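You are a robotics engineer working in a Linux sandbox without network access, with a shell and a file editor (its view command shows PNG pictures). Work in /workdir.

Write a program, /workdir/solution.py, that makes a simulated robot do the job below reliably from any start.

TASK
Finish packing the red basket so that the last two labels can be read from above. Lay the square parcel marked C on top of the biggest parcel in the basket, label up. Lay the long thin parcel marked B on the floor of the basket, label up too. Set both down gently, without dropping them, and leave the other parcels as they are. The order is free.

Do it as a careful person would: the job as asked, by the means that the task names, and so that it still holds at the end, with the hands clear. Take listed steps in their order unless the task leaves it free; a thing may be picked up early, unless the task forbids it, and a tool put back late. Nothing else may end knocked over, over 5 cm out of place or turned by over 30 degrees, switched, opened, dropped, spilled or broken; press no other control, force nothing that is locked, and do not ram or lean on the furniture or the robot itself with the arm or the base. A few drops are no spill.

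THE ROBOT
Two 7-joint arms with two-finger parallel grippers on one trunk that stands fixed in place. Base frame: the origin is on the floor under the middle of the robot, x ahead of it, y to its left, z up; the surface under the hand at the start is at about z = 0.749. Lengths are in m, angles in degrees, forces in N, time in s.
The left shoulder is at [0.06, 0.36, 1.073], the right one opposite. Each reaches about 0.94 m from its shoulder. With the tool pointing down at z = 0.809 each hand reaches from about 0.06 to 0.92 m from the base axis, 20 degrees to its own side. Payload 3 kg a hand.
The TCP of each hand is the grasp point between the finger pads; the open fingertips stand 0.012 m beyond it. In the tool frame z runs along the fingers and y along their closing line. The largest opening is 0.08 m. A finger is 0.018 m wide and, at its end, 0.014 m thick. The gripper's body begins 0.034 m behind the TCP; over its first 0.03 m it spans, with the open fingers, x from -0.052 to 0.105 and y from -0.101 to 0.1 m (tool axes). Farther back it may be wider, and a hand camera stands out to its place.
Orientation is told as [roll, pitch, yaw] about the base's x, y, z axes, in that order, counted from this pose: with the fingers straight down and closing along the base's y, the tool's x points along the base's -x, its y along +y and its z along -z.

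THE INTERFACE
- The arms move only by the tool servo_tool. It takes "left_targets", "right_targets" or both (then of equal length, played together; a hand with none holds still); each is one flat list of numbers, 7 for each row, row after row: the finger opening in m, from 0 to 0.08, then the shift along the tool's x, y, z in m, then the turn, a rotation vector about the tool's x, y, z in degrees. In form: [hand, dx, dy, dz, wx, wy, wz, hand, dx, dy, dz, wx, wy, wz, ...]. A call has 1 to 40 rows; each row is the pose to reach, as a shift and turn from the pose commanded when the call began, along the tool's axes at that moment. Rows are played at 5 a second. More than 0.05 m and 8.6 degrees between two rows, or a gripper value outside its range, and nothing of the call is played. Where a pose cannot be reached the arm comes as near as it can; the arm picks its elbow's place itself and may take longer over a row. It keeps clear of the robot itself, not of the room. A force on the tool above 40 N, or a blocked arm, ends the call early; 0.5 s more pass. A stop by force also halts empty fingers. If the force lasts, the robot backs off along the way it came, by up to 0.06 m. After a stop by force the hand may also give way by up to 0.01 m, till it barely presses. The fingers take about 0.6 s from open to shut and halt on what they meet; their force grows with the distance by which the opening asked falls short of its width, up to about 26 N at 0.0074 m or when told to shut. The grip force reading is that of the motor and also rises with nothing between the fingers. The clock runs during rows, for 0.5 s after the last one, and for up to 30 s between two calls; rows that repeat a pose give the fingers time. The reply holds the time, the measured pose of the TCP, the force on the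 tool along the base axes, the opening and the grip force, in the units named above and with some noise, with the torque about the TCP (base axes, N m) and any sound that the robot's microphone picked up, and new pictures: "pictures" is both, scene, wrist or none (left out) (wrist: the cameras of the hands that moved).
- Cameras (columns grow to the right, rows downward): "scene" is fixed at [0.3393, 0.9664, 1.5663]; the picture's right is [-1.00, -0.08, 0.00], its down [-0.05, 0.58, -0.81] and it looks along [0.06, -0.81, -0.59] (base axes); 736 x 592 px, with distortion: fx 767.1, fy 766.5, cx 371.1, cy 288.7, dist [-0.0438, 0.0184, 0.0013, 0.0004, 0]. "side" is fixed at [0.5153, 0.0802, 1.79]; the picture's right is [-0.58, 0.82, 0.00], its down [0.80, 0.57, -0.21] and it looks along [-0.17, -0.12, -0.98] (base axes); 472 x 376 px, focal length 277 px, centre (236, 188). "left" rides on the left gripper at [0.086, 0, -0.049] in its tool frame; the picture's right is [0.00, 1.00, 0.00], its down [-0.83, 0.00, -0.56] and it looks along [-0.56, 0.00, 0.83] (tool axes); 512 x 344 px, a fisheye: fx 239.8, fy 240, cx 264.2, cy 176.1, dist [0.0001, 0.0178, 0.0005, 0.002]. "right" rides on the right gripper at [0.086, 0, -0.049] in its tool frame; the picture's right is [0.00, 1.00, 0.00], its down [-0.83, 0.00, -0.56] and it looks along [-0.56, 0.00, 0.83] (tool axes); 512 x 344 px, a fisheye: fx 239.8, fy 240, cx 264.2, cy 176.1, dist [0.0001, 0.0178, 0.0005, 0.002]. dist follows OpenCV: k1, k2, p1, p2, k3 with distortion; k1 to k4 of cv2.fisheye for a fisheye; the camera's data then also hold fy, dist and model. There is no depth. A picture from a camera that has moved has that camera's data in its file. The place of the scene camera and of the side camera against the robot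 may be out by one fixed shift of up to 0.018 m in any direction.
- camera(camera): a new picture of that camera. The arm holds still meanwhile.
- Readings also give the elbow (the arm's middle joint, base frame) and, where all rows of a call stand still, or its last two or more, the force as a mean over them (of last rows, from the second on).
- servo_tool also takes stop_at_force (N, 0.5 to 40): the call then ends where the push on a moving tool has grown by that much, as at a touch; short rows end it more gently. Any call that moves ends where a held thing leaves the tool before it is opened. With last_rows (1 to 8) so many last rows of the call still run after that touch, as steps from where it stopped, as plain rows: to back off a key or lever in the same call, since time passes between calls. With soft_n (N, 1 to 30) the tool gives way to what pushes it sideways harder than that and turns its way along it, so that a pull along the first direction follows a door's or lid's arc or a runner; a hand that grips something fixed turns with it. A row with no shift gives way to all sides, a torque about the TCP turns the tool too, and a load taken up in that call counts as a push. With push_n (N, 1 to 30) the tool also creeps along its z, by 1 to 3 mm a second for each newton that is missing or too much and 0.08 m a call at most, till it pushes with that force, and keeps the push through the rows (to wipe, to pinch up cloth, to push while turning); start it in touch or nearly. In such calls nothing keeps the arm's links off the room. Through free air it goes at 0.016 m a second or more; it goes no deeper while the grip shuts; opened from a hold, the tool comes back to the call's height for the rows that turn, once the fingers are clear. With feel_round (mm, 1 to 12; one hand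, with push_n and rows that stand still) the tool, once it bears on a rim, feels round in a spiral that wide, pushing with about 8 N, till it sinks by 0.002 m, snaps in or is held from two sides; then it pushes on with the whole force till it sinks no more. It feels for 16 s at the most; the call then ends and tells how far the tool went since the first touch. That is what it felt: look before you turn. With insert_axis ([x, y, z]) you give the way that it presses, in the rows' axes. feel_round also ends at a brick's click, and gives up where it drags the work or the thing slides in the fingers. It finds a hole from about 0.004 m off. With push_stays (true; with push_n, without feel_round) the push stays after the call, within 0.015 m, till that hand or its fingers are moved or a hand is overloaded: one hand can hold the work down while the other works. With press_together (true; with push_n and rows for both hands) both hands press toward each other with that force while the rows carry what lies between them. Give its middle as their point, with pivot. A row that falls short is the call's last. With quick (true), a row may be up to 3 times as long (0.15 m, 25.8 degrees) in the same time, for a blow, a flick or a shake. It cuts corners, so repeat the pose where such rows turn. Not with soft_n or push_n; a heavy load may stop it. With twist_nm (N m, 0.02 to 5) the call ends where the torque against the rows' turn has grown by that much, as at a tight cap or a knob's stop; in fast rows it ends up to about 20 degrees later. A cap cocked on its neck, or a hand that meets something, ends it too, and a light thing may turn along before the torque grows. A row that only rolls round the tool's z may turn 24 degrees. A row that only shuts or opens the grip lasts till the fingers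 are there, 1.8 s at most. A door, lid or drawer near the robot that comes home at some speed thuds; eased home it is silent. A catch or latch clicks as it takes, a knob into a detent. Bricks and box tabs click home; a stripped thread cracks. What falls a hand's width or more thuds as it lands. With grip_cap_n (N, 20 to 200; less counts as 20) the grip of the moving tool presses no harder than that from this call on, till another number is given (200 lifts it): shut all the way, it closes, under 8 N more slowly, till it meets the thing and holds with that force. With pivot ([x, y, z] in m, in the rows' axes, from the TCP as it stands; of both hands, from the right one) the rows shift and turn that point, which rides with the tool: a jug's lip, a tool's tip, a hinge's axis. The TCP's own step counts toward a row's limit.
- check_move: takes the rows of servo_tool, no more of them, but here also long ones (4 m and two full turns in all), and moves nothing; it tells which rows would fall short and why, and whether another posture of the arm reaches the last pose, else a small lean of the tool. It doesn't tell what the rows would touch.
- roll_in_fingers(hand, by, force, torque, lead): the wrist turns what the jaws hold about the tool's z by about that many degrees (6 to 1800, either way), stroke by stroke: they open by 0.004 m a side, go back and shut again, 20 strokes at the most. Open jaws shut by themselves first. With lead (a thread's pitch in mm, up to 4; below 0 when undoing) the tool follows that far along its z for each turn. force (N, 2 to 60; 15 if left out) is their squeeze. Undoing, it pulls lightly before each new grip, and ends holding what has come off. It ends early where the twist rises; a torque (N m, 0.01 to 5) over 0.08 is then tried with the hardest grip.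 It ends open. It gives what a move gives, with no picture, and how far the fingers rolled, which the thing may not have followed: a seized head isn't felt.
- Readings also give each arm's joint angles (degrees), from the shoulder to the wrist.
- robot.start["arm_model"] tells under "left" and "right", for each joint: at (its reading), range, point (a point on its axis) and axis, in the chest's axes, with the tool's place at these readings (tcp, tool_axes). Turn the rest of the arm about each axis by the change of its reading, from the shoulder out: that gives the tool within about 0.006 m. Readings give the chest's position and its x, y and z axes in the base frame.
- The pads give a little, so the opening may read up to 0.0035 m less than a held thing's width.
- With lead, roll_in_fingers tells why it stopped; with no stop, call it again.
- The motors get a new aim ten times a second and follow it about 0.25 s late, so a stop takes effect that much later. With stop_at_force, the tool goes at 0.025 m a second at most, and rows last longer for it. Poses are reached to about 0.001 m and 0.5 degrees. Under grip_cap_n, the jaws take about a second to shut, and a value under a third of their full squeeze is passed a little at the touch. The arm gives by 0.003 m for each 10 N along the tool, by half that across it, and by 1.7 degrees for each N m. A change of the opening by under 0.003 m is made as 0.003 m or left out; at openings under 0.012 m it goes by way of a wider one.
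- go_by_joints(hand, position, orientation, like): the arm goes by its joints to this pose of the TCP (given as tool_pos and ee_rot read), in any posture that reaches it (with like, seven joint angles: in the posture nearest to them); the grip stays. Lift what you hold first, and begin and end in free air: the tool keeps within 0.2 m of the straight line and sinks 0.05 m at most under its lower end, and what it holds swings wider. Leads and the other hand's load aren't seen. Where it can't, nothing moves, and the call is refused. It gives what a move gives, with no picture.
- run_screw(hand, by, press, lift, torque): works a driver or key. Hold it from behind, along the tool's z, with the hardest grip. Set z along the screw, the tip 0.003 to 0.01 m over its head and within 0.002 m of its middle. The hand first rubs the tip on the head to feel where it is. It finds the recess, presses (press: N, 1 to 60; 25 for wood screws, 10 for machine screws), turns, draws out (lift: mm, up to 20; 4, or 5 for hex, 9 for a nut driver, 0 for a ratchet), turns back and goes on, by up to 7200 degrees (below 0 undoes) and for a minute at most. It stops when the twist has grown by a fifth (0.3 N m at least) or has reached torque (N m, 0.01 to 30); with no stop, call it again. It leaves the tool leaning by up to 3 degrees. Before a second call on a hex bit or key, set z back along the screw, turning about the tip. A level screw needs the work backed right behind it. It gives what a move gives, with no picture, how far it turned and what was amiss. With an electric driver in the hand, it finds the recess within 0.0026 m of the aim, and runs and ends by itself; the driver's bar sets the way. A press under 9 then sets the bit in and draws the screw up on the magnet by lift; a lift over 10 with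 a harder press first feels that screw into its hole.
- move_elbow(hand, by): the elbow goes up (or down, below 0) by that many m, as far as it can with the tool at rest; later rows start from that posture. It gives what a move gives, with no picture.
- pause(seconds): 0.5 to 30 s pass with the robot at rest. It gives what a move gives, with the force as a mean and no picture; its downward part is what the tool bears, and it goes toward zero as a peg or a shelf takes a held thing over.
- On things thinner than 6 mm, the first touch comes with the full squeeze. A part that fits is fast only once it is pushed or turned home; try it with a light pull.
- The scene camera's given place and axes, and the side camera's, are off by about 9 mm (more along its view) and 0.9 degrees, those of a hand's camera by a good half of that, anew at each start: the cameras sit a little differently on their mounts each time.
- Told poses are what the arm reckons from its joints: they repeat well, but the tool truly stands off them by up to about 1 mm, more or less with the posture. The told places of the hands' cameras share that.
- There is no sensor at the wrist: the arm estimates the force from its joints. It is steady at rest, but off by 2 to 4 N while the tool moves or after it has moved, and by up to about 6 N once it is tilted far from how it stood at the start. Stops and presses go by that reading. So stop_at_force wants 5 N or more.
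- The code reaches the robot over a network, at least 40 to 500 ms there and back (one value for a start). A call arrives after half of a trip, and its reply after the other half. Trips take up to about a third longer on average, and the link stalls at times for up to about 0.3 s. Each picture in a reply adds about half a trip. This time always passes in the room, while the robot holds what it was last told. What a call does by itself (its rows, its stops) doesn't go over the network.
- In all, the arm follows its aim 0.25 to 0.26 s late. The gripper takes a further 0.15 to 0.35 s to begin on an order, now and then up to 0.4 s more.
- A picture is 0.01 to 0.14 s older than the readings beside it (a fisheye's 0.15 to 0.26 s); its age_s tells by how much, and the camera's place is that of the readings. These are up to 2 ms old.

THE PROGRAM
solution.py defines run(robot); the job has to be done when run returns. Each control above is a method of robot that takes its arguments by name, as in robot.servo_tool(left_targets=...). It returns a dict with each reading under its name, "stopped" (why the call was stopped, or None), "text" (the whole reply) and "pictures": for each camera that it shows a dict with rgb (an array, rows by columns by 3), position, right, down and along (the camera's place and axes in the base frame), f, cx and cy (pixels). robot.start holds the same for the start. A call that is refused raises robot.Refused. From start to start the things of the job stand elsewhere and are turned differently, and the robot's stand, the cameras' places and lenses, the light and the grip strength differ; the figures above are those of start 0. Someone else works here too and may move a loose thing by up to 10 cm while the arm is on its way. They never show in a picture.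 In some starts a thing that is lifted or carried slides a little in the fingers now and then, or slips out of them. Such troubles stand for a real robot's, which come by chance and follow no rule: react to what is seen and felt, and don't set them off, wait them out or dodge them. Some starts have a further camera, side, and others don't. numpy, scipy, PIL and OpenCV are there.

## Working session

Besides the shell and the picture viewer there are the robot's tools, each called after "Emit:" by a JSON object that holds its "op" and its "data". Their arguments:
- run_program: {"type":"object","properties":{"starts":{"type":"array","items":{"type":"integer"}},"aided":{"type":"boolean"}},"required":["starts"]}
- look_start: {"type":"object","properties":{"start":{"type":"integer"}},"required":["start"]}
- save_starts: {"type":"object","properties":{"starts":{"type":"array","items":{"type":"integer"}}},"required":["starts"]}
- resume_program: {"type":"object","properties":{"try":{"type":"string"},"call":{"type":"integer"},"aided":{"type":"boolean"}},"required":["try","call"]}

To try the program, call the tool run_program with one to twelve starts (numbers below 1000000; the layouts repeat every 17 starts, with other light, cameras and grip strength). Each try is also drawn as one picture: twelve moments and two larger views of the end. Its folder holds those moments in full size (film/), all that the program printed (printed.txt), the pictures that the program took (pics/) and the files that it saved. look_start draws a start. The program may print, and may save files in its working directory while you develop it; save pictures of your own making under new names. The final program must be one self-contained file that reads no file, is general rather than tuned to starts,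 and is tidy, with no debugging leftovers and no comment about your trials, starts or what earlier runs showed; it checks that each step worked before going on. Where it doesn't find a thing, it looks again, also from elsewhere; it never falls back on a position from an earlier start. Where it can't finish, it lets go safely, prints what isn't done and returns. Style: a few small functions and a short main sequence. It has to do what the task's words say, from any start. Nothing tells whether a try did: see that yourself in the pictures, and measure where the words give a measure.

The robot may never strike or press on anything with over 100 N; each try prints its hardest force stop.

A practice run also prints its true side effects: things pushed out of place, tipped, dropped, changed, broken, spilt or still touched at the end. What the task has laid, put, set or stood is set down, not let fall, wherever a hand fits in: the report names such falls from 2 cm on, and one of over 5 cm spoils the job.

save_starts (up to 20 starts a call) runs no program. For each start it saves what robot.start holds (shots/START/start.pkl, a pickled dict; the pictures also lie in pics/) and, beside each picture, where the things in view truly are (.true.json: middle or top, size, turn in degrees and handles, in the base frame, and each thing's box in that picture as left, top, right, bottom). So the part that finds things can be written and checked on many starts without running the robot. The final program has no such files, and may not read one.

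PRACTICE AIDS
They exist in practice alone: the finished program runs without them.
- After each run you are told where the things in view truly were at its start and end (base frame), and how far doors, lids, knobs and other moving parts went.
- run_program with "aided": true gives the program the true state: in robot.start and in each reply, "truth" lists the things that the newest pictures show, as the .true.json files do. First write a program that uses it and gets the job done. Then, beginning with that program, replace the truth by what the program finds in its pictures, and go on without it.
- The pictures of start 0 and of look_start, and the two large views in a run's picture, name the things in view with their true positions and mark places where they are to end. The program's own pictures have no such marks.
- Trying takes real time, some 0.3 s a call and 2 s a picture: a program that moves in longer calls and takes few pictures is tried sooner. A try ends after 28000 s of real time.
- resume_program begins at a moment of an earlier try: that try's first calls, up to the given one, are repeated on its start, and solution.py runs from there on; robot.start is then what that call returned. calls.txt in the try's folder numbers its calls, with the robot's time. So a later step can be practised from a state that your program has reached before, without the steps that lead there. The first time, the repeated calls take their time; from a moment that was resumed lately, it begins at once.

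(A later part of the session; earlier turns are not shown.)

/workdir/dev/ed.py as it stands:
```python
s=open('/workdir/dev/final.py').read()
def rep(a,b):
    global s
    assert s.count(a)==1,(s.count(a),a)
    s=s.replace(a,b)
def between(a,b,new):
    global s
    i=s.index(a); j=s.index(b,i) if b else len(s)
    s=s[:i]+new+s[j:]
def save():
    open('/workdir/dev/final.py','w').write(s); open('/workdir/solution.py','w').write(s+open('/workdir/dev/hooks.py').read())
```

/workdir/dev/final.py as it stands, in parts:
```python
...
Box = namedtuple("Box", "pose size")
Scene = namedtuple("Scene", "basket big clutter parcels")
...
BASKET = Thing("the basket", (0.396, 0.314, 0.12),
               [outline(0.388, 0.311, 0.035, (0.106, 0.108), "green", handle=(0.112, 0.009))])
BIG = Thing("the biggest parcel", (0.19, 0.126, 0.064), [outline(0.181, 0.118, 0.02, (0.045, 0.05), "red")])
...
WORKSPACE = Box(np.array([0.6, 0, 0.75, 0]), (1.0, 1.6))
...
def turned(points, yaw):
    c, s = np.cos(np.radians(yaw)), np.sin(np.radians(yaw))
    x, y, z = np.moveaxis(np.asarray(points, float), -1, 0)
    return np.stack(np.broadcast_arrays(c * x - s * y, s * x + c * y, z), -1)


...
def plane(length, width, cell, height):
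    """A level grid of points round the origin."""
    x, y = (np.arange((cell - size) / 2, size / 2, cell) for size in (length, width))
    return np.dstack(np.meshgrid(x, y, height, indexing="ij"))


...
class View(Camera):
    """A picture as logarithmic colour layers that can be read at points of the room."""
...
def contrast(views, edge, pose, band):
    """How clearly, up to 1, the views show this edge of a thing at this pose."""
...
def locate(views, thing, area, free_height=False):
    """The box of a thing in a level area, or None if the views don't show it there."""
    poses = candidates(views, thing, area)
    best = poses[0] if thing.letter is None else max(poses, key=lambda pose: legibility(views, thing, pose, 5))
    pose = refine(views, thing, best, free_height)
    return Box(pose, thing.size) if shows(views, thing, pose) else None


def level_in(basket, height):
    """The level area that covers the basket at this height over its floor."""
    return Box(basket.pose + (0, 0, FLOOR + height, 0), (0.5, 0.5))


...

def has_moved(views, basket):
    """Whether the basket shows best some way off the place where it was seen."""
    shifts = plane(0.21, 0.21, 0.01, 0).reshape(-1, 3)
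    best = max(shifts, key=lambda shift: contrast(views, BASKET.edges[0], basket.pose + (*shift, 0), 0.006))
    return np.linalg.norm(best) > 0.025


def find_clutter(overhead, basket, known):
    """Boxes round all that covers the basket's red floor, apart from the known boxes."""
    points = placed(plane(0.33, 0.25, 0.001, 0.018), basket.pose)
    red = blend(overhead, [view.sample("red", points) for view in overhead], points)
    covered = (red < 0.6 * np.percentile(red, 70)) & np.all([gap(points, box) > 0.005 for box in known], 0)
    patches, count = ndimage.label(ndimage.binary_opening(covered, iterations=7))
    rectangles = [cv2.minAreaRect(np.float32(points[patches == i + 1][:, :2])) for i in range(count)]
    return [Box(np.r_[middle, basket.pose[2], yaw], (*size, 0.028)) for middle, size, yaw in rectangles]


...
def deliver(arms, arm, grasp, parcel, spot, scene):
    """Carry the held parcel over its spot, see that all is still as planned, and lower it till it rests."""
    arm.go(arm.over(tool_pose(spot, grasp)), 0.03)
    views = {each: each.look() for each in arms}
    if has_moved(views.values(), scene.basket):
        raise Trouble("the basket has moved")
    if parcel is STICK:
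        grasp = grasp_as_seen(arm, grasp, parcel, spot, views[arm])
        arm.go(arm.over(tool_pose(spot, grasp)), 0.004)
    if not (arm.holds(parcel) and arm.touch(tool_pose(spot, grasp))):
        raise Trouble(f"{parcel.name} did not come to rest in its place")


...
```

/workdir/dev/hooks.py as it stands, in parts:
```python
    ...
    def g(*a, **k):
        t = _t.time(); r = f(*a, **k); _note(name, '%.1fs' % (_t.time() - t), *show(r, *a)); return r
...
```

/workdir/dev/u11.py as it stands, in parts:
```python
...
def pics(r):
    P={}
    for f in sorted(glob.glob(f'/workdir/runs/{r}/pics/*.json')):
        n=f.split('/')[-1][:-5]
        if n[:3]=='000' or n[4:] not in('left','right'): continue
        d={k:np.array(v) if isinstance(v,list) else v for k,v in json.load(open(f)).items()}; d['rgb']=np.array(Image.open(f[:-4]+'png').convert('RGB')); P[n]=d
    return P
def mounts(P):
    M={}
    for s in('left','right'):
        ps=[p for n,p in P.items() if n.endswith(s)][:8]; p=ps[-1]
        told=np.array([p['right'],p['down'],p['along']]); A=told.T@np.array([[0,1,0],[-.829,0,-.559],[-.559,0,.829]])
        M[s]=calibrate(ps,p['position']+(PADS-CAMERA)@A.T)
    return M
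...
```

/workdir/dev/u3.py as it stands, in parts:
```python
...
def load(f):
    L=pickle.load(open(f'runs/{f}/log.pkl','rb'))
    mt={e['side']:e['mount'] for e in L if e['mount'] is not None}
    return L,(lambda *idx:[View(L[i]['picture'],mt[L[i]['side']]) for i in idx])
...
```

View /tmp/m.png

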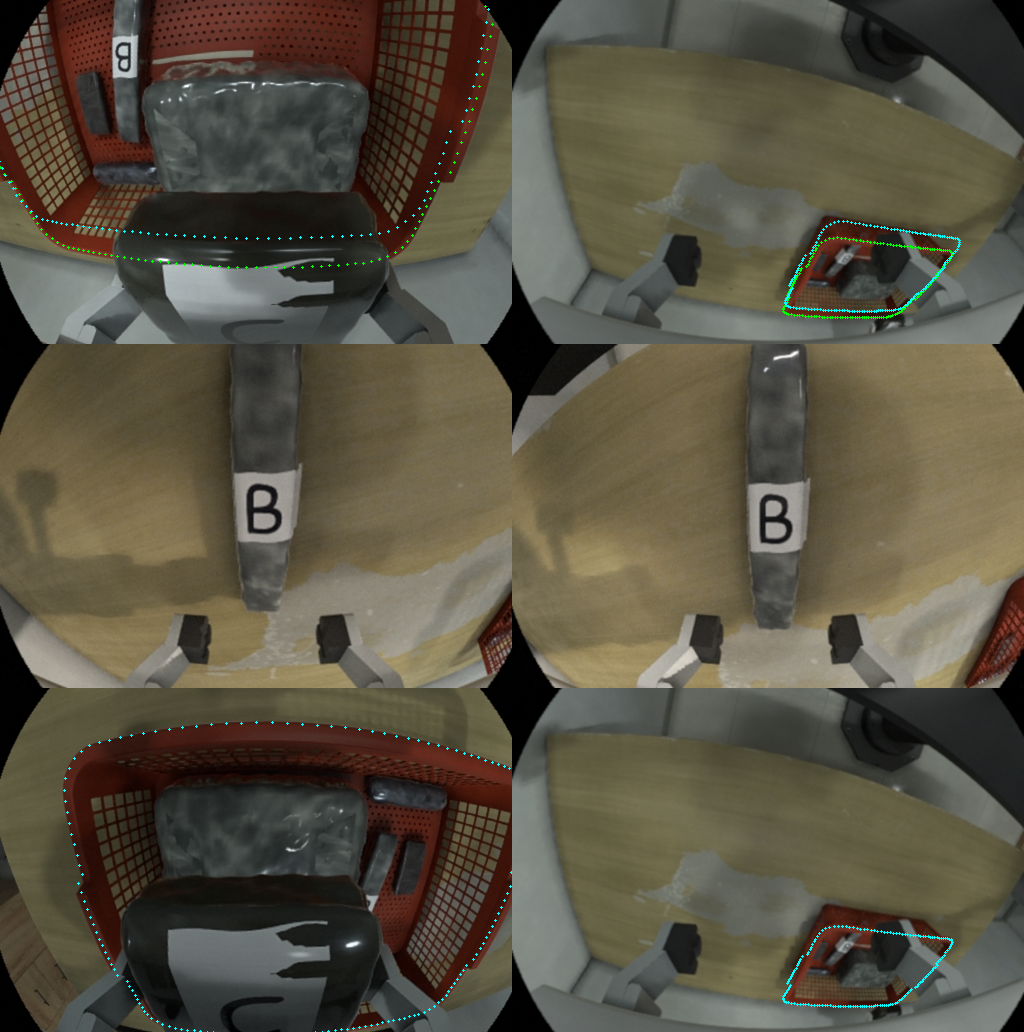

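```bash
cd /workdir/dev && python - <<'E'
from ed import *
between('def has_moved(','def find_clutter(','''def has_moved(views, scene):
    """Whether the basket and its biggest parcel show best some way off the places where they were seen."""
    def fit(shift):
        return sum(contrast(views, thing.edges[0], box.pose + (*shift, 0), 0.006)
                   for thing, box in ((BASKET, scene.basket), (BIG, scene.big)))

    return np.linalg.norm(max(plane(0.21, 0.21, 0.01, 0).reshape(-1, 3), key=fit)) > 0.025


''')
rep('has_moved(views.values(), scene.basket)','has_moved(views.values(), scene)')
save()
E
cd /workdir; cp dev/final.py solution.py; cat > dev/u12.py <<'E'
from u11 import *
rng=np.random.default_rng(0)
for d in sorted(glob.glob('/workdir/runs/019_*')+glob.glob('/workdir/runs/02[01]_*'))[int(sys.argv[1])::2]:
    r=d.split('/')[-1]; P=pics(r); M=mounts(P); ks=list(P); V=lambda *ns:[View(P[n],M[n[4:]]) for n in ns]
    o=V(ks[16],ks[17]); b=locate(o,BASKET,WORKSPACE,True); g=locate(o,BIG,level_in(b,0)); out=[]
    for a,c in zip(ks[18:],ks[19:]):
        z=sorted([P[a]['position'][2],P[c]['position'][2]])
        if int(c[:3])==int(a[:3])+1 and a[4:]=='left' and z[0]<1.05:
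            v=V(a,c); sh=plane(.21,.21,.01,0).reshape(-1,3); far=np.linalg.norm(sh,axis=1)>.025
            f=np.array([contrast(v,BASKET.edges[0],b.pose+(*s,0),.006)+contrast(v,BIG.edges[0],g.pose+(*s,0),.006) for s in sh])
            s=np.r_[turned([rng.uniform(.04,.1),0,0],rng.uniform(0,360)),0]
            out+=['%.2f'%(f[~far].max()-f[far].max()),int(has_moved(v,Scene(b,g,[],{}))),int(has_moved(v,Scene(Box(b.pose+s,0),Box(g.pose+s,0),[],{}))),'|']
    print(r,*out,flush=True)
E
cd dev; export OMP_NUM_THREADS=1 OPENBLAS_NUM_THREADS=1; (python u12.py 0 >/tmp/a.txt 2>&1 & python u12.py 1 >/tmp/b.txt 2>&1; wait); cat /tmp/a.txt /tmp/b.txt
```

```text
019_start5000 0.38 0 1 | 0.37 0 1 |
019_start5002 0.34 0 1 | 0.32 0 1 |
019_start5004 0.32 0 1 | 0.45 0 1 |
019_start5006 0.44 0 1 | 0.33 0 1 |
019_start5008 0.37 0 1 | 0.20 0 1 |
019_start5010 0.34 0 1 | 0.19 0 1 |
020_start5012 0.36 0 1 | 0.45 0 1 |
020_start5014 0.41 0 1 | 0.33 0 1 |
020_start5016 0.35 0 1 | 0.48 0 1 |
020_start73107 0.30 0 1 | 0.32 0 1 |
020_start73111 0.29 0 1 | 0.35 0 1 |
020_start73114 0.34 0 1 | 0.43 0 1 |
021_start128744 0.35 0 1 | 0.37 0 1 |
021_start240519 0.34 0 1 | 0.21 0 1 |
021_start419963 0.34 0 1 | 0.22 0 1 |
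021_start566031 0.38 0 1 | 0.25 0 1 |
021_start777013 0.31 0 1 | 0.34 0 1 |
021_start904127 0.33 0 1 | 0.26 0 1 |
019_start5001 0.27 0 1 | 0.22 0 1 |
019_start5003 0.35 0 1 | 0.38 0 1 |
019_start5005 0.34 0 1 | 0.48 0 1 |
019_start5007 0.41 0 1 | 0.21 0 1 |
019_start5009 0.27 0 1 | 0.37 0 1 |
019_start5011 0.34 0 1 | 0.46 0 1 |
020_start5013 0.44 0 1 | 0.44 0 1 |
020_start5015 0.36 0 1 | 0.40 0 1 |
020_start73106 0.37 0 1 | 0.35 0 1 |
020_start73110 0.37 0 1 | 0.27 0 1 |
020_start73112 0.42 0 1 | 0.11 0 1 |
020_start73115 0.37 0 1 | 0.39 0 1 |
021_start18866 0.39 0 1 | 0.44 0 1 |
021_start312950 0.35 0 1 | 0.29 0 1 |
021_start481207 0.30 0 1 | 0.43 0 1 |
021_start650482 0.33 0 1 | 0.32 0 1 | 0.30 0 1 | 0.23 0 1 |
021_start835290 0.37 0 1 | 0.15 0 1 |
021_start93311 0.32 0 1 | 0.34 0 1 |
```

```bash
cd /workdir; cmp dev/final.py solution.py && md5sum solution.py; awk 'length>120' solution.py; python -c "
for L in ([340000,451011,562022,673033,784044,895055,106066,217077,328088,439099,550110,661121],[772132,883143,994154,115165,226176,337187,448198,559209,670220,781231,892242,913257]): print([x%17 for x in L])"
```

```text
518be5f323ed179d5f5efecaa2507914  solution.py
[0, 1, 2, 3, 4, 5, 3, 4, 5, 6, 7, 8]
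[9, 10, 11, 7, 8, 9, 10, 11, 12, 13, 14, 0]
```

Emit:
{"op": "run_program", "data": {"starts": [340000,357001,374002,391003,408004,425005,442006,459007,476008,493009,510010,527011]}}

```text
start 340000: the program ran to its end; ended at 339 s after 118 calls; force stops 0; side effects: none; picture: runs/022_start340000/film.png
truly, at the start (base frame, m): square parcel middle [0.303, 0.067, 0.769], turned -167.0 degrees; big parcel middle [0.747, 0.141, 0.789], turned -96.0 degrees; thin stick parcel middle [0.517, -0.316, 0.765], turned -100.0 degrees; red basket top [0.683, 0.093, 0.757], turned -95.0 degrees; red basket middle [0.683, 0.093, 0.813], turned -95.0 degrees; tiny parcel middle [0.696, -0.034, 0.764], turned -6.0 degrees; short roll parcel middle [0.785, -0.021, 0.768], turned -96.0 degrees
truly, at the end (base frame, m): square parcel middle [0.746, 0.142, 0.837], turned 174.0 degrees; big parcel middle [0.747, 0.141, 0.789], turned -96.0 degrees; thin stick parcel middle [0.658, 0.03, 0.769], turned -16.0 degrees; red basket top [0.683, 0.093, 0.757], turned -95.0 degrees
truly, parts that move: left drawer of the table slides from 0 (shut) to 310 (open) mm: 0 at the start, 0 to 0 on the way, 0 at the end; right drawer of the table slides from 0 (shut) to 310 (open) mm: 0 at the start, 0 to 0 on the way, 0 at the end
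Looking again, as parcel C is no longer where it was seen.

start 357001: the program ran to its end; ended at 264 s after 99 calls; force stops 0; side effects: none; picture: runs/022_start357001/film.png
truly, at the start (base frame, m): square parcel middle [0.405, 0.294, 0.758], turned 7.0 degrees; big parcel middle [0.75, 0.156, 0.778], turned -89.0 degrees; thin stick parcel middle [0.622, -0.231, 0.754], turned -22.0 degrees; red basket top [0.691, 0.102, 0.746], turned -89.0 degrees; red basket middle [0.691, 0.102, 0.802], turned -89.0 degrees; tiny parcel middle [0.717, -0.023, 0.753], turned 0.0 degrees
truly, at the end (base frame, m): square parcel middle [0.751, 0.158, 0.826], turned 1.0 degrees; big parcel middle [0.75, 0.156, 0.778], turned -89.0 degrees; thin stick parcel middle [0.672, 0.038, 0.758], turned 170.0 degrees; red basket top [0.691, 0.102, 0.746], turned -89.0 degrees

start 374002: the program ran to its end; ended at 310 s after 118 calls; force stops 0; side effects: none; picture: runs/022_start374002/film.png
truly, at the start (base frame, m): square parcel middle [0.395, 0.279, 0.775], turned -70.0 degrees; big parcel middle [0.718, 0.141, 0.795], turned -93.0 degrees; thin stick parcel middle [0.386, -0.187, 0.771], turned -81.0 degrees; red basket top [0.656, 0.091, 0.763], turned -93.0 degrees; red basket middle [0.656, 0.091, 0.819], turned -93.0 degrees; tiny parcel middle [0.674, -0.036, 0.77], turned -3.0 degrees; short roll parcel middle [0.763, -0.018, 0.774], turned -93.0 degrees
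truly, at the end (base frame, m): square parcel middle [0.718, 0.142, 0.843], turned -3.0 degrees; big parcel middle [0.718, 0.141, 0.795], turned -93.0 degrees; thin stick parcel middle [0.634, 0.027, 0.775], turned -13.0 degrees; red basket top [0.656, 0.091, 0.763], turned -93.0 degrees
Looking again, as parcel B is no longer where it was seen.

start 391003: the program ran to its end; ended at 342 s after 123 calls; force stops 0; side effects: none; picture: runs/022_start391003/film.png
truly, at the start (base frame, m): square parcel middle [0.359, 0.469, 0.763], turned -177.0 degrees; big parcel middle [0.711, 0.132, 0.783], turned -92.0 degrees; thin stick parcel middle [0.503, -0.157, 0.759], turned -141.0 degrees; red basket top [0.649, 0.081, 0.751], turned -92.0 degrees; tiny parcel middle [0.669, -0.045, 0.758], turned -3.0 degrees; red basket middle [0.649, 0.081, 0.807], turned -92.0 degrees; short roll parcel middle [0.758, -0.027, 0.762], turned -93.0 degrees
truly, at the end (base frame, m): square parcel middle [0.712, 0.133, 0.831], turned -3.0 degrees; big parcel middle [0.711, 0.132, 0.783], turned -92.0 degrees; thin stick parcel middle [0.629, 0.02, 0.763], turned -9.0 degrees; red basket top [0.649, 0.081, 0.751], turned -92.0 degrees

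start 408004: the program ran to its end; ended at 248 s after 99 calls; force stops 0; side effects: none; picture: runs/022_start408004/film.png
truly, at the start (base frame, m): square parcel middle [0.402, 0.299, 0.765], turned 27.0 degrees; big parcel middle [0.727, 0.172, 0.785], turned -94.0 degrees; thin stick parcel middle [0.363, -0.246, 0.761], turned -99.0 degrees; red basket top [0.664, 0.122, 0.753], turned -93.0 degrees; red basket middle [0.664, 0.122, 0.809], turned -93.0 degrees; tiny parcel middle [0.681, -0.005, 0.76], turned -4.0 degrees
truly, at the end (base frame, m): square parcel middle [0.727, 0.173, 0.833], turned -3.0 degrees; big parcel middle [0.727, 0.172, 0.785], turned -94.0 degrees; thin stick parcel middle [0.641, 0.06, 0.765], turned -14.0 degrees; red basket top [0.664, 0.122, 0.753], turned -93.0 degrees
truly, parts that move: left drawer of the table slides from 0 (shut) to 310 (open) mm: 0 at the start, 0 to 0 on the way, 0 at the end; right drawer of the table slides from 0 (shut) to 310 (open) mm: 0 at the start, 0 to 0 on the way, 0 at the end

start 425005: the program ran to its end; ended at 252 s after 99 calls; force stops 0; side effects: none; picture: runs/022_start425005/film.png
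truly, at the start (base frame, m): square parcel middle [0.432, 0.032, 0.766], turned 132.0 degrees; big parcel middle [0.727, 0.041, 0.786], turned -98.0 degrees; thin stick parcel middle [0.334, -0.498, 0.762], turned -136.0 degrees; red basket top [0.66, -0.004, 0.754], turned -98.0 degrees; red basket middle [0.66, -0.004, 0.81], turned -98.0 degrees; tiny parcel middle [0.667, -0.131, 0.761], turned -9.0 degrees
truly, at the end (base frame, m): square parcel middle [0.727, 0.041, 0.834], turned 172.0 degrees; big parcel middle [0.727, 0.041, 0.786], turned -98.0 degrees; thin stick parcel middle [0.632, -0.066, 0.766], turned -19.0 degrees; red basket top [0.66, -0.004, 0.754], turned -98.0 degrees

start 442006: the program ran to its end; ended at 277 s after 99 calls; force stops 0; side effects: none; picture: runs/022_start442006/film.png
truly, at the start (base frame, m): square parcel middle [0.416, 0.341, 0.768], turned 49.0 degrees; big parcel middle [0.837, 0.118, 0.788], turned -88.0 degrees; thin stick parcel middle [0.496, -0.398, 0.764], turned -163.0 degrees; red basket top [0.779, 0.062, 0.756], turned -87.0 degrees
truly, at the end (base frame, m): square parcel middle [0.837, 0.118, 0.836], turned 2.0 degrees; big parcel middle [0.837, 0.118, 0.788], turned -88.0 degrees; thin stick parcel middle [0.763, -0.003, 0.768], turned -8.0 degrees; red basket top [0.779, 0.062, 0.756], turned -87.0 degrees
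truly, parts that move: left drawer of the table slides from 0 (shut) to 310 (open) mm: 0 at the start, 0 to 0 on the way, 0 at the end

start 459007: the program ran to its end; ended at 284 s after 100 calls; force stops 0; side effects: none; picture: runs/022_start459007/film.png
truly, at the start (base frame, m): square parcel middle [0.483, 0.341, 0.77], turned 50.0 degrees; big parcel middle [0.778, 0.059, 0.79], turned -97.0 degrees; thin stick parcel middle [0.332, -0.037, 0.766], turned -106.0 degrees; red basket top [0.712, 0.013, 0.758], turned -97.0 degrees; red basket middle [0.712, 0.013, 0.814], turned -97.0 degrees; tiny parcel middle [0.721, -0.114, 0.765], turned -8.0 degrees
truly, at the end (base frame, m): square parcel middle [0.778, 0.06, 0.838], turned 174.0 degrees; big parcel middle [0.778, 0.059, 0.79], turned -97.0 degrees; thin stick parcel middle [0.686, -0.049, 0.77], turned -18.0 degrees; red basket top [0.712, 0.013, 0.758], turned -97.0 degrees

start 476008: the program ran to its end; ended at 301 s after 99 calls; force stops 0; side effects: none; picture: runs/022_start476008/film.png
truly, at the start (base frame, m): square parcel middle [0.331, 0.158, 0.764], turned 42.0 degrees; big parcel middle [0.695, 0.148, 0.784], turned -95.0 degrees; thin stick parcel middle [0.461, -0.235, 0.76], turned -11.0 degrees; red basket top [0.631, 0.099, 0.752], turned -94.0 degrees; red basket middle [0.631, 0.099, 0.808], turned -94.0 degrees; tiny parcel middle [0.646, -0.028, 0.759], turned -5.0 degrees; short roll parcel middle [0.735, -0.013, 0.763], turned -95.0 degrees
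truly, at the end (base frame, m): square parcel middle [0.693, 0.15, 0.832], turned 175.0 degrees; big parcel middle [0.695, 0.148, 0.784], turned -95.0 degrees; thin stick parcel middle [0.607, 0.036, 0.764], turned 165.0 degrees; red basket top [0.631, 0.099, 0.752], turned -94.0 degrees

start 493009: the program ran to its end; ended at 463 s after 180 calls; force stops 0; side effects: none; picture: runs/022_start493009/film.png
truly, at the start (base frame, m): square parcel middle [0.393, -0.042, 0.776], turned -115.0 degrees; big parcel middle [0.715, 0.153, 0.796], turned -95.0 degrees; thin stick parcel middle [0.324, -0.422, 0.772], turned 63.0 degrees; red basket top [0.651, 0.104, 0.764], turned -94.0 degrees; red basket middle [0.651, 0.104, 0.82], turned -94.0 degrees; tiny parcel middle [0.666, -0.023, 0.771], turned -5.0 degrees; short roll parcel middle [0.756, -0.008, 0.775], turned -95.0 degrees
truly, at the end (base frame, m): square parcel middle [0.714, 0.152, 0.844], turned -162.0 degrees; big parcel middle [0.715, 0.153, 0.796], turned -95.0 degrees; thin stick parcel middle [0.641, 0.042, 0.776], turned 174.0 degrees; red basket top [0.651, 0.104, 0.764], turned -94.0 degrees
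Looking again, as parcel C is no longer where it was seen.

start 510010: the program ran to its end; ended at 257 s after 99 calls; force stops 0; side effects: none; picture: runs/022_start510010/film.png
truly, at the start (base frame, m): square parcel middle [0.275, 0.221, 0.775], turned -17.0 degrees; big parcel middle [0.712, 0.137, 0.795], turned -93.0 degrees; thin stick parcel middle [0.359, -0.368, 0.771], turned -19.0 degrees; red basket top [0.65, 0.086, 0.763], turned -92.0 degrees; red basket middle [0.65, 0.086, 0.819], turned -92.0 degrees; tiny parcel middle [0.669, -0.04, 0.77], turned -3.0 degrees; short roll parcel middle [0.758, -0.023, 0.774], turned -93.0 degrees
truly, at the end (base frame, m): square parcel middle [0.714, 0.137, 0.843], turned 178.0 degrees; big parcel middle [0.712, 0.137, 0.795], turned -93.0 degrees; thin stick parcel middle [0.63, 0.023, 0.775], turned 167.0 degrees; red basket top [0.65, 0.086, 0.763], turned -92.0 degrees

start 527011: the program ran to its end; ended at 310 s after 118 calls; force stops 0; side effects: none; picture: runs/022_start527011/film.png
truly, at the start (base frame, m): square parcel middle [0.367, 0.187, 0.765], turned -55.0 degrees; big parcel middle [0.801, 0.041, 0.785], turned -85.0 degrees; thin stick parcel middle [0.422, -0.205, 0.761], turned 118.0 degrees; red basket top [0.747, -0.018, 0.753], turned -84.0 degrees; tiny parcel middle [0.783, -0.14, 0.76], turned 5.0 degrees; red basket middle [0.747, -0.018, 0.809], turned -84.0 degrees
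truly, at the end (base frame, m): square parcel middle [0.804, 0.043, 0.833], turned -175.0 degrees; big parcel middle [0.801, 0.041, 0.785], turned -85.0 degrees; thin stick parcel middle [0.734, -0.084, 0.765], turned 175.0 degrees; red basket top [0.747, -0.018, 0.753], turned -84.0 degrees
truly, parts that move: left drawer of the table slides from 0 (shut) to 310 (open) mm: 0 at the start, 0 to 0 on the way, 0 at the end
Looking again, as parcel B is no longer where it was seen.
```

Emit:
{"op": "run_program", "data": {"starts": [544012,561013,578014,595015,612016,629011,646006,663003,680013,697011,714006,731001]}}

```text
start 544012: the program ran to its end; ended at 302 s after 118 calls; force stops 0; side effects: none; picture: runs/023_start544012/film.png
truly, at the start (base frame, m): square parcel middle [0.307, 0.216, 0.771], turned 69.0 degrees; big parcel middle [0.747, 0.094, 0.791], turned -93.0 degrees; thin stick parcel middle [0.331, -0.271, 0.767], turned -96.0 degrees; red basket top [0.684, 0.044, 0.759], turned -93.0 degrees; tiny parcel middle [0.702, -0.083, 0.766], turned -4.0 degrees; red basket middle [0.684, 0.044, 0.815], turned -93.0 degrees
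truly, at the end (base frame, m): square parcel middle [0.745, 0.095, 0.839], turned 177.0 degrees; big parcel middle [0.747, 0.094, 0.791], turned -93.0 degrees; thin stick parcel middle [0.675, -0.022, 0.771], turned -11.0 degrees; red basket top [0.684, 0.044, 0.759], turned -93.0 degrees
Looking again, as parcel C is no longer where it was seen.

start 561013: the program ran to its end; ended at 349 s after 123 calls; force stops 0; side effects: none; picture: runs/023_start561013/film.png
truly, at the start (base frame, m): square parcel middle [0.339, 0.099, 0.768], turned -174.0 degrees; big parcel middle [0.723, 0.093, 0.788], turned -97.0 degrees; thin stick parcel middle [0.524, -0.193, 0.764], turned -16.0 degrees; red basket top [0.657, 0.047, 0.756], turned -96.0 degrees; red basket middle [0.657, 0.047, 0.812], turned -96.0 degrees; tiny parcel middle [0.667, -0.08, 0.763], turned -7.0 degrees
truly, at the end (base frame, m): square parcel middle [0.723, 0.094, 0.836], turned 173.0 degrees; big parcel middle [0.723, 0.093, 0.788], turned -97.0 degrees; thin stick parcel middle [0.632, -0.015, 0.768], turned 163.0 degrees; red basket top [0.657, 0.047, 0.756], turned -96.0 degrees

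start 578014: the program ran to its end; ended at 269 s after 99 calls; force stops 0; side effects: none; picture: runs/023_start578014/film.png
truly, at the start (base frame, m): square parcel middle [0.381, 0.153, 0.775], turned -75.0 degrees; big parcel middle [0.74, 0.073, 0.795], turned -98.0 degrees; thin stick parcel middle [0.439, -0.214, 0.771], turned -91.0 degrees; red basket top [0.673, 0.028, 0.763], turned -98.0 degrees; red basket middle [0.673, 0.028, 0.819], turned -98.0 degrees; tiny parcel middle [0.681, -0.099, 0.77], turned -8.0 degrees; short roll parcel middle [0.771, -0.09, 0.774], turned -98.0 degrees
truly, at the end (base frame, m): square parcel middle [0.738, 0.074, 0.843], turned -8.0 degrees; big parcel middle [0.74, 0.073, 0.795], turned -98.0 degrees; thin stick parcel middle [0.646, -0.034, 0.775], turned 161.0 degrees; red basket top [0.673, 0.028, 0.763], turned -98.0 degrees

start 595015: the program ran to its end; ended at 258 s after 99 calls; force stops 0; side effects: none; picture: runs/023_start595015/film.png
truly, at the start (base frame, m): square parcel middle [0.466, 0.136, 0.776], turned 12.0 degrees; big parcel middle [0.774, 0.117, 0.796], turned -97.0 degrees; thin stick parcel middle [0.308, -0.193, 0.772], turned -73.0 degrees; red basket top [0.708, 0.072, 0.764], turned -97.0 degrees; red basket middle [0.708, 0.072, 0.82], turned -97.0 degrees; tiny parcel middle [0.717, -0.056, 0.771], turned -8.0 degrees
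truly, at the end (base frame, m): square parcel middle [0.773, 0.119, 0.844], turned -7.0 degrees; big parcel middle [0.774, 0.117, 0.796], turned -97.0 degrees; thin stick parcel middle [0.684, 0.009, 0.776], turned -18.0 degrees; red basket top [0.708, 0.072, 0.764], turned -97.0 degrees

start 612016: the program ran to its end; ended at 324 s after 123 calls; force stops 0; side effects: none; picture: runs/023_start612016/film.png
truly, at the start (base frame, m): square parcel middle [0.407, 0.284, 0.759], turned -112.0 degrees; big parcel middle [0.71, 0.204, 0.779], turned -89.0 degrees; thin stick parcel middle [0.489, -0.352, 0.755], turned 173.0 degrees; red basket top [0.652, 0.149, 0.747], turned -88.0 degrees; red basket middle [0.652, 0.149, 0.803], turned -88.0 degrees; tiny parcel middle [0.68, 0.024, 0.754], turned 1.0 degrees; short roll parcel middle [0.767, 0.048, 0.758], turned -89.0 degrees
truly, at the end (base frame, m): square parcel middle [0.712, 0.204, 0.827], turned 3.0 degrees; big parcel middle [0.71, 0.204, 0.779], turned -89.0 degrees; thin stick parcel middle [0.634, 0.083, 0.759], turned -9.0 degrees; red basket top [0.652, 0.149, 0.747], turned -88.0 degrees

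start 629011: the program ran to its end; ended at 348 s after 119 calls; force stops 0; side effects: none; picture: runs/023_start629011/film.png
truly, at the start (base frame, m): square parcel middle [0.367, 0.187, 0.768], turned -55.0 degrees; big parcel middle [0.801, 0.041, 0.788], turned -85.0 degrees; thin stick parcel middle [0.422, -0.205, 0.764], turned 118.0 degrees; red basket top [0.747, -0.018, 0.756], turned -84.0 degrees; red basket middle [0.747, -0.018, 0.812], turned -84.0 degrees
truly, at the end (base frame, m): square parcel middle [0.801, 0.042, 0.836], turned -174.0 degrees; big parcel middle [0.801, 0.041, 0.788], turned -85.0 degrees; thin stick parcel middle [0.733, -0.083, 0.768], turned 175.0 degrees; red basket top [0.747, -0.018, 0.756], turned -84.0 degrees
truly, parts that move: left drawer of the table slides from 0 (shut) to 310 (open) mm: 0 at the start, 0 to 0 on the way, 0 at the end
Looking again, as parcel B is no longer where it was seen.

start 646006: the program ran to its end; ended at 286 s after 100 calls; force stops 0; side effects: none; picture: runs/023_start646006/film.png
truly, at the start (base frame, m): square parcel middle [0.316, 0.335, 0.758], turned 49.0 degrees; big parcel middle [0.737, 0.111, 0.778], turned -88.0 degrees; thin stick parcel middle [0.396, -0.405, 0.754], turned -163.0 degrees; red basket top [0.679, 0.055, 0.746], turned -87.0 degrees; red basket middle [0.679, 0.055, 0.802], turned -87.0 degrees; tiny parcel middle [0.709, -0.069, 0.753], turned 2.0 degrees
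truly, at the end (base frame, m): square parcel middle [0.739, 0.111, 0.826], turned -178.0 degrees; big parcel middle [0.737, 0.111, 0.778], turned -88.0 degrees; thin stick parcel middle [0.664, -0.01, 0.758], turned -8.0 degrees; red basket top [0.679, 0.055, 0.746], turned -87.0 degrees

start 663003: the program ran to its end; ended at 404 s after 161 calls; force stops 0; side effects: none; picture: runs/023_start663003/film.png
truly, at the start (base frame, m): square parcel middle [0.359, 0.469, 0.758], turned -177.0 degrees; big parcel middle [0.711, 0.132, 0.778], turned -92.0 degrees; thin stick parcel middle [0.503, -0.157, 0.754], turned -141.0 degrees; red basket top [0.649, 0.081, 0.746], turned -92.0 degrees; tiny parcel middle [0.669, -0.045, 0.753], turned -3.0 degrees; red basket middle [0.649, 0.081, 0.802], turned -92.0 degrees; short roll parcel middle [0.758, -0.027, 0.757], turned -93.0 degrees
truly, at the end (base frame, m): square parcel middle [0.712, 0.133, 0.826], turned 178.0 degrees; big parcel middle [0.711, 0.132, 0.778], turned -92.0 degrees; thin stick parcel middle [0.627, 0.02, 0.758], turned -9.0 degrees; red basket top [0.649, 0.081, 0.746], turned -92.0 degrees

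start 680013: the program ran to its end; ended at 318 s after 123 calls; force stops 0; side effects: none; picture: runs/023_start680013/film.png
truly, at the start (base frame, m): square parcel middle [0.339, 0.099, 0.763], turned -174.0 degrees; big parcel middle [0.723, 0.093, 0.783], turned -97.0 degrees; thin stick parcel middle [0.524, -0.194, 0.759], turned -16.0 degrees; red basket top [0.657, 0.047, 0.751], turned -96.0 degrees; red basket middle [0.657, 0.047, 0.807], turned -96.0 degrees; tiny parcel middle [0.667, -0.081, 0.758], turned -7.0 degrees
truly, at the end (base frame, m): square parcel middle [0.719, 0.093, 0.831], turned 172.0 degrees; big parcel middle [0.723, 0.093, 0.783], turned -97.0 degrees; thin stick parcel middle [0.631, -0.014, 0.763], turned 163.0 degrees; red basket top [0.657, 0.047, 0.751], turned -96.0 degrees
truly, parts that move: left drawer of the table slides from 0 (shut) to 310 (open) mm: 0 at the start, 0 to 0 on the way, 0 at the end

start 697011: the program ran to its end; ended at 316 s after 118 calls; force stops 0; side effects: none; picture: runs/023_start697011/film.png
truly, at the start (base frame, m): square parcel middle [0.367, 0.187, 0.76], turned -55.0 degrees; big parcel middle [0.801, 0.041, 0.78], turned -85.0 degrees; thin stick parcel middle [0.422, -0.205, 0.756], turned 118.0 degrees; red basket top [0.747, -0.018, 0.748], turned -84.0 degrees; red basket middle [0.747, -0.018, 0.804], turned -84.0 degrees
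truly, at the end (base frame, m): square parcel middle [0.804, 0.043, 0.828], turned -174.0 degrees; big parcel middle [0.801, 0.041, 0.78], turned -85.0 degrees; thin stick parcel middle [0.737, -0.083, 0.76], turned 174.0 degrees; red basket top [0.747, -0.018, 0.748], turned -84.0 degrees
truly, parts that move: left drawer of the table slides from 0 (shut) to 310 (open) mm: 0 at the start, 0 to 0 on the way, 0 at the end
Looking again, as parcel B is no longer where it was seen.

start 714006: the program ran to its end; ended at 347 s after 118 calls; force stops 0; side effects: none; picture: runs/023_start714006/film.png
truly, at the start (base frame, m): square parcel middle [0.316, 0.335, 0.774], turned 49.0 degrees; big parcel middle [0.737, 0.111, 0.794], turned -88.0 degrees; thin stick parcel middle [0.396, -0.405, 0.77], turned -163.0 degrees; red basket top [0.679, 0.055, 0.762], turned -87.0 degrees; red basket middle [0.679, 0.055, 0.818], turned -87.0 degrees; tiny parcel middle [0.709, -0.069, 0.769], turned 2.0 degrees; short roll parcel middle [0.796, -0.044, 0.773], turned -88.0 degrees; left drawer of the table middle [0.458, 0.155, 0.663], slid to 0.0 (shut 0.0, open 0.31)
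truly, at the end (base frame, m): square parcel middle [0.739, 0.113, 0.842], turned -178.0 degrees; big parcel middle [0.737, 0.111, 0.794], turned -88.0 degrees; thin stick parcel middle [0.665, -0.01, 0.774], turned -8.0 degrees; red basket top [0.679, 0.055, 0.762], turned -87.0 degrees
truly, parts that move: left drawer of the table slides from 0 (shut) to 310 (open) mm: 0 at the start, 0 to 0 on the way, 0 at the end; right drawer of the table slides from 0 (shut) to 310 (open) mm: 0 at the start, 0 to 0 on the way, 0 at the end
Looking again, as parcel B is no longer where it was seen.

start 731001: the program ran to its end; ended at 483 s after 180 calls; force stops 0; side effects: none; picture: runs/023_start731001/film.png
truly, at the start (base frame, m): square parcel middle [0.405, 0.294, 0.763], turned 7.0 degrees; big parcel middle [0.75, 0.156, 0.783], turned -89.0 degrees; thin stick parcel middle [0.622, -0.231, 0.759], turned -22.0 degrees; red basket top [0.691, 0.102, 0.751], turned -89.0 degrees; red basket middle [0.691, 0.102, 0.807], turned -89.0 degrees; tiny parcel middle [0.717, -0.023, 0.758], turned 0.0 degrees
truly, at the end (base frame, m): square parcel middle [0.749, 0.158, 0.831], turned 1.0 degrees; big parcel middle [0.75, 0.156, 0.783], turned -89.0 degrees; thin stick parcel middle [0.678, 0.036, 0.763], turned 169.0 degrees; red basket top [0.691, 0.102, 0.751], turned -89.0 degrees
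Looking again, as parcel B is no longer where it was seen.
```

```bash
cd /workdir; python - <<'E'
import glob,json,cv2,numpy as np
ims=[]
for d in sorted(glob.glob('runs/02[23]_*')):
    f=sorted(glob.glob(d+'/pics/*_right.png'))[-1]; im=cv2.imread(f)[10:300,70:430].copy(); cv2.putText(im,d[14:],(4,16),0,.55,(0,255,255),1); ims.append(cv2.resize(im,(300,242),interpolation=cv2.INTER_AREA))
cv2.imwrite('/tmp/m.png',np.vstack([np.hstack(ims[i:i+6]) for i in range(0,24,6)]))
for r in('022_start493009','023_start663003','023_start731001'):
    s=''
    for f in sorted(glob.glob(f'runs/{r}/pics/*.json')):
        if f.split('/')[-1][:3]=='000': continue
        z=json.load(open(f))['position'][2]; s+='.' if z>1.045 else 'c' if z<.97 else 'D'
    print(r,s)
E
cmp solution.py runs/023_start731001/solution.py && cmp solution.py dev/final.py && echo same; wc -l solution.py; grep -n "#" solution.py
```

```text
022_start493009 ..................cc.D....cc....cc......................cc.D....
023_start663003 ..................cc....cc.c....ccD.......................
023_start731001 ..................cc......................cc....cc.D....ccD.....
same
697 solution.py
26:# The things and the robot
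63:FLOOR = 0.004  # thickness of the basket's floor
65:CARRY = 0.19  # height of the TCP over the table that takes a parcel over the rim
66:RELEASE = 0.007  # by how much the fingers open to let go
67:PRESS = 0.002  # by how much the arm gives when its fingertips press on a parcel
68:MARGIN = 0.004  # least room that a planned pose leaves
69:TRIES = 6  # for each parcel
71:DOWN = np.diag([-1.0, 1.0, -1.0])  # the axes of a tool that points straight down
72:CAMERA = np.array([0.086, 0, -0.049])  # in the tool frame
73:PADS = np.array([[0.0028, -0.0429, 0.0009], [0.0028, 0.0433, 0.0009]])  # of the open fingers, in the tool frame
76:# Poses of the left hand, mirrored for the right one.
83:# Geometry
117:# Cameras
203:# Finding things
315:# Planning
441:# Moving
535:# The job
```

View /tmp/m.png

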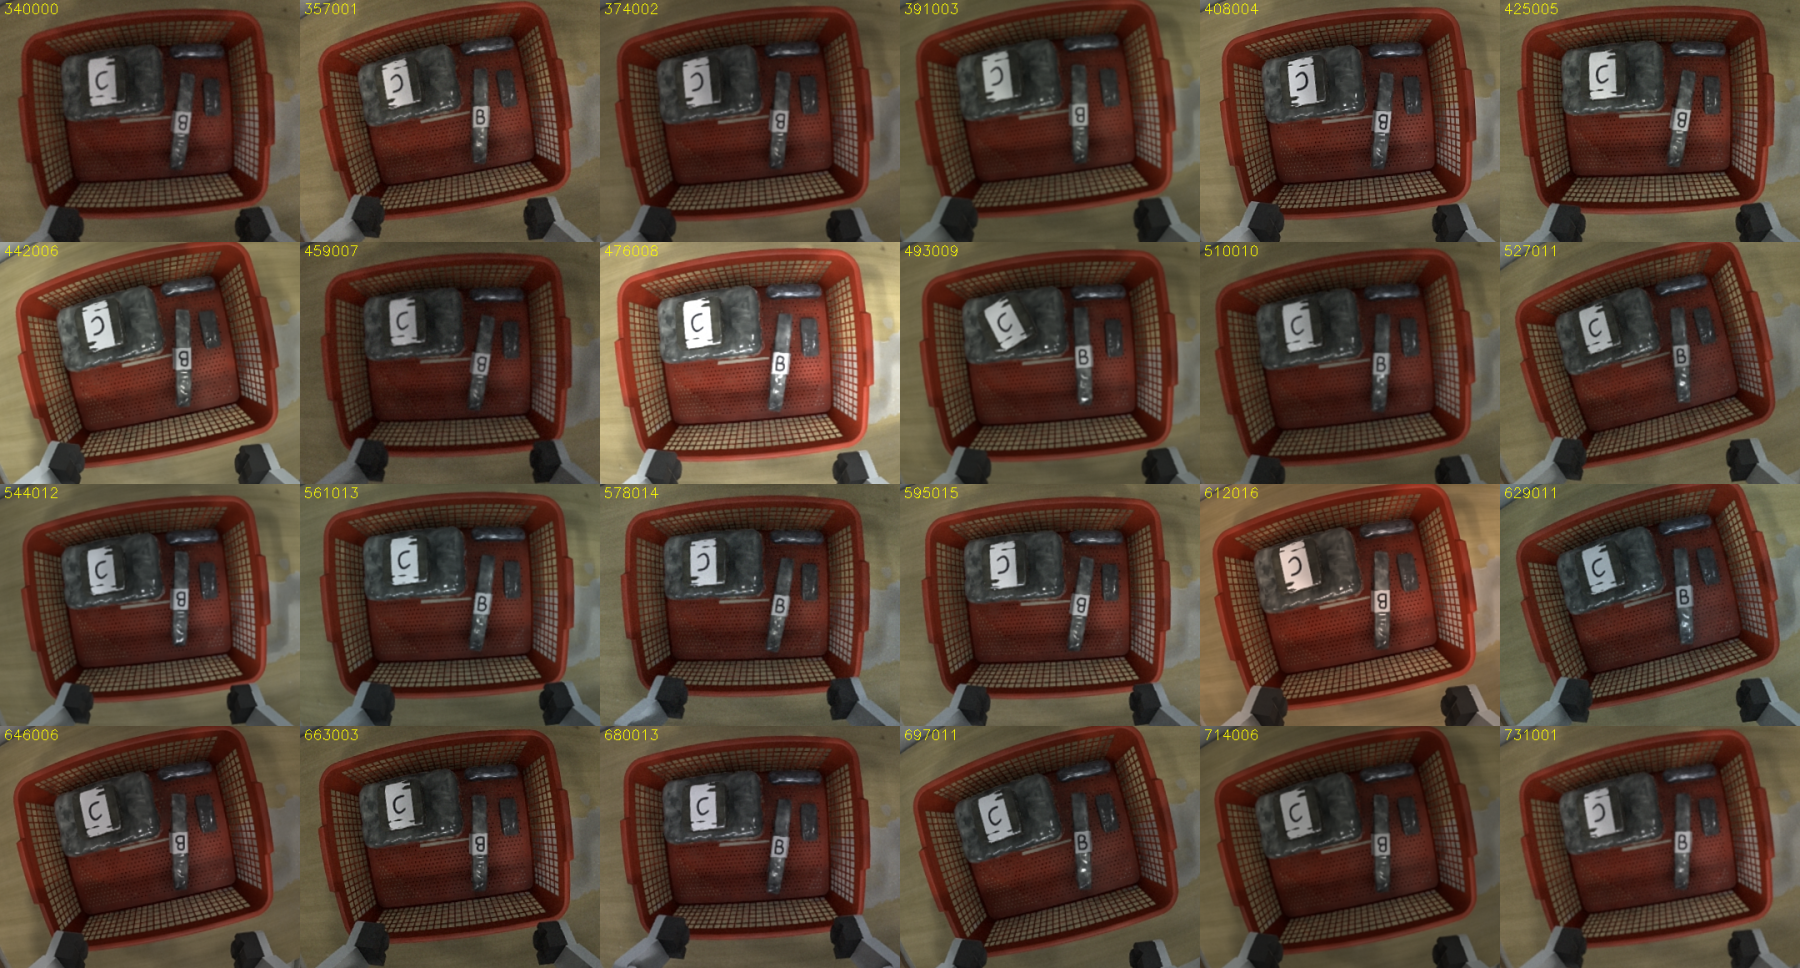

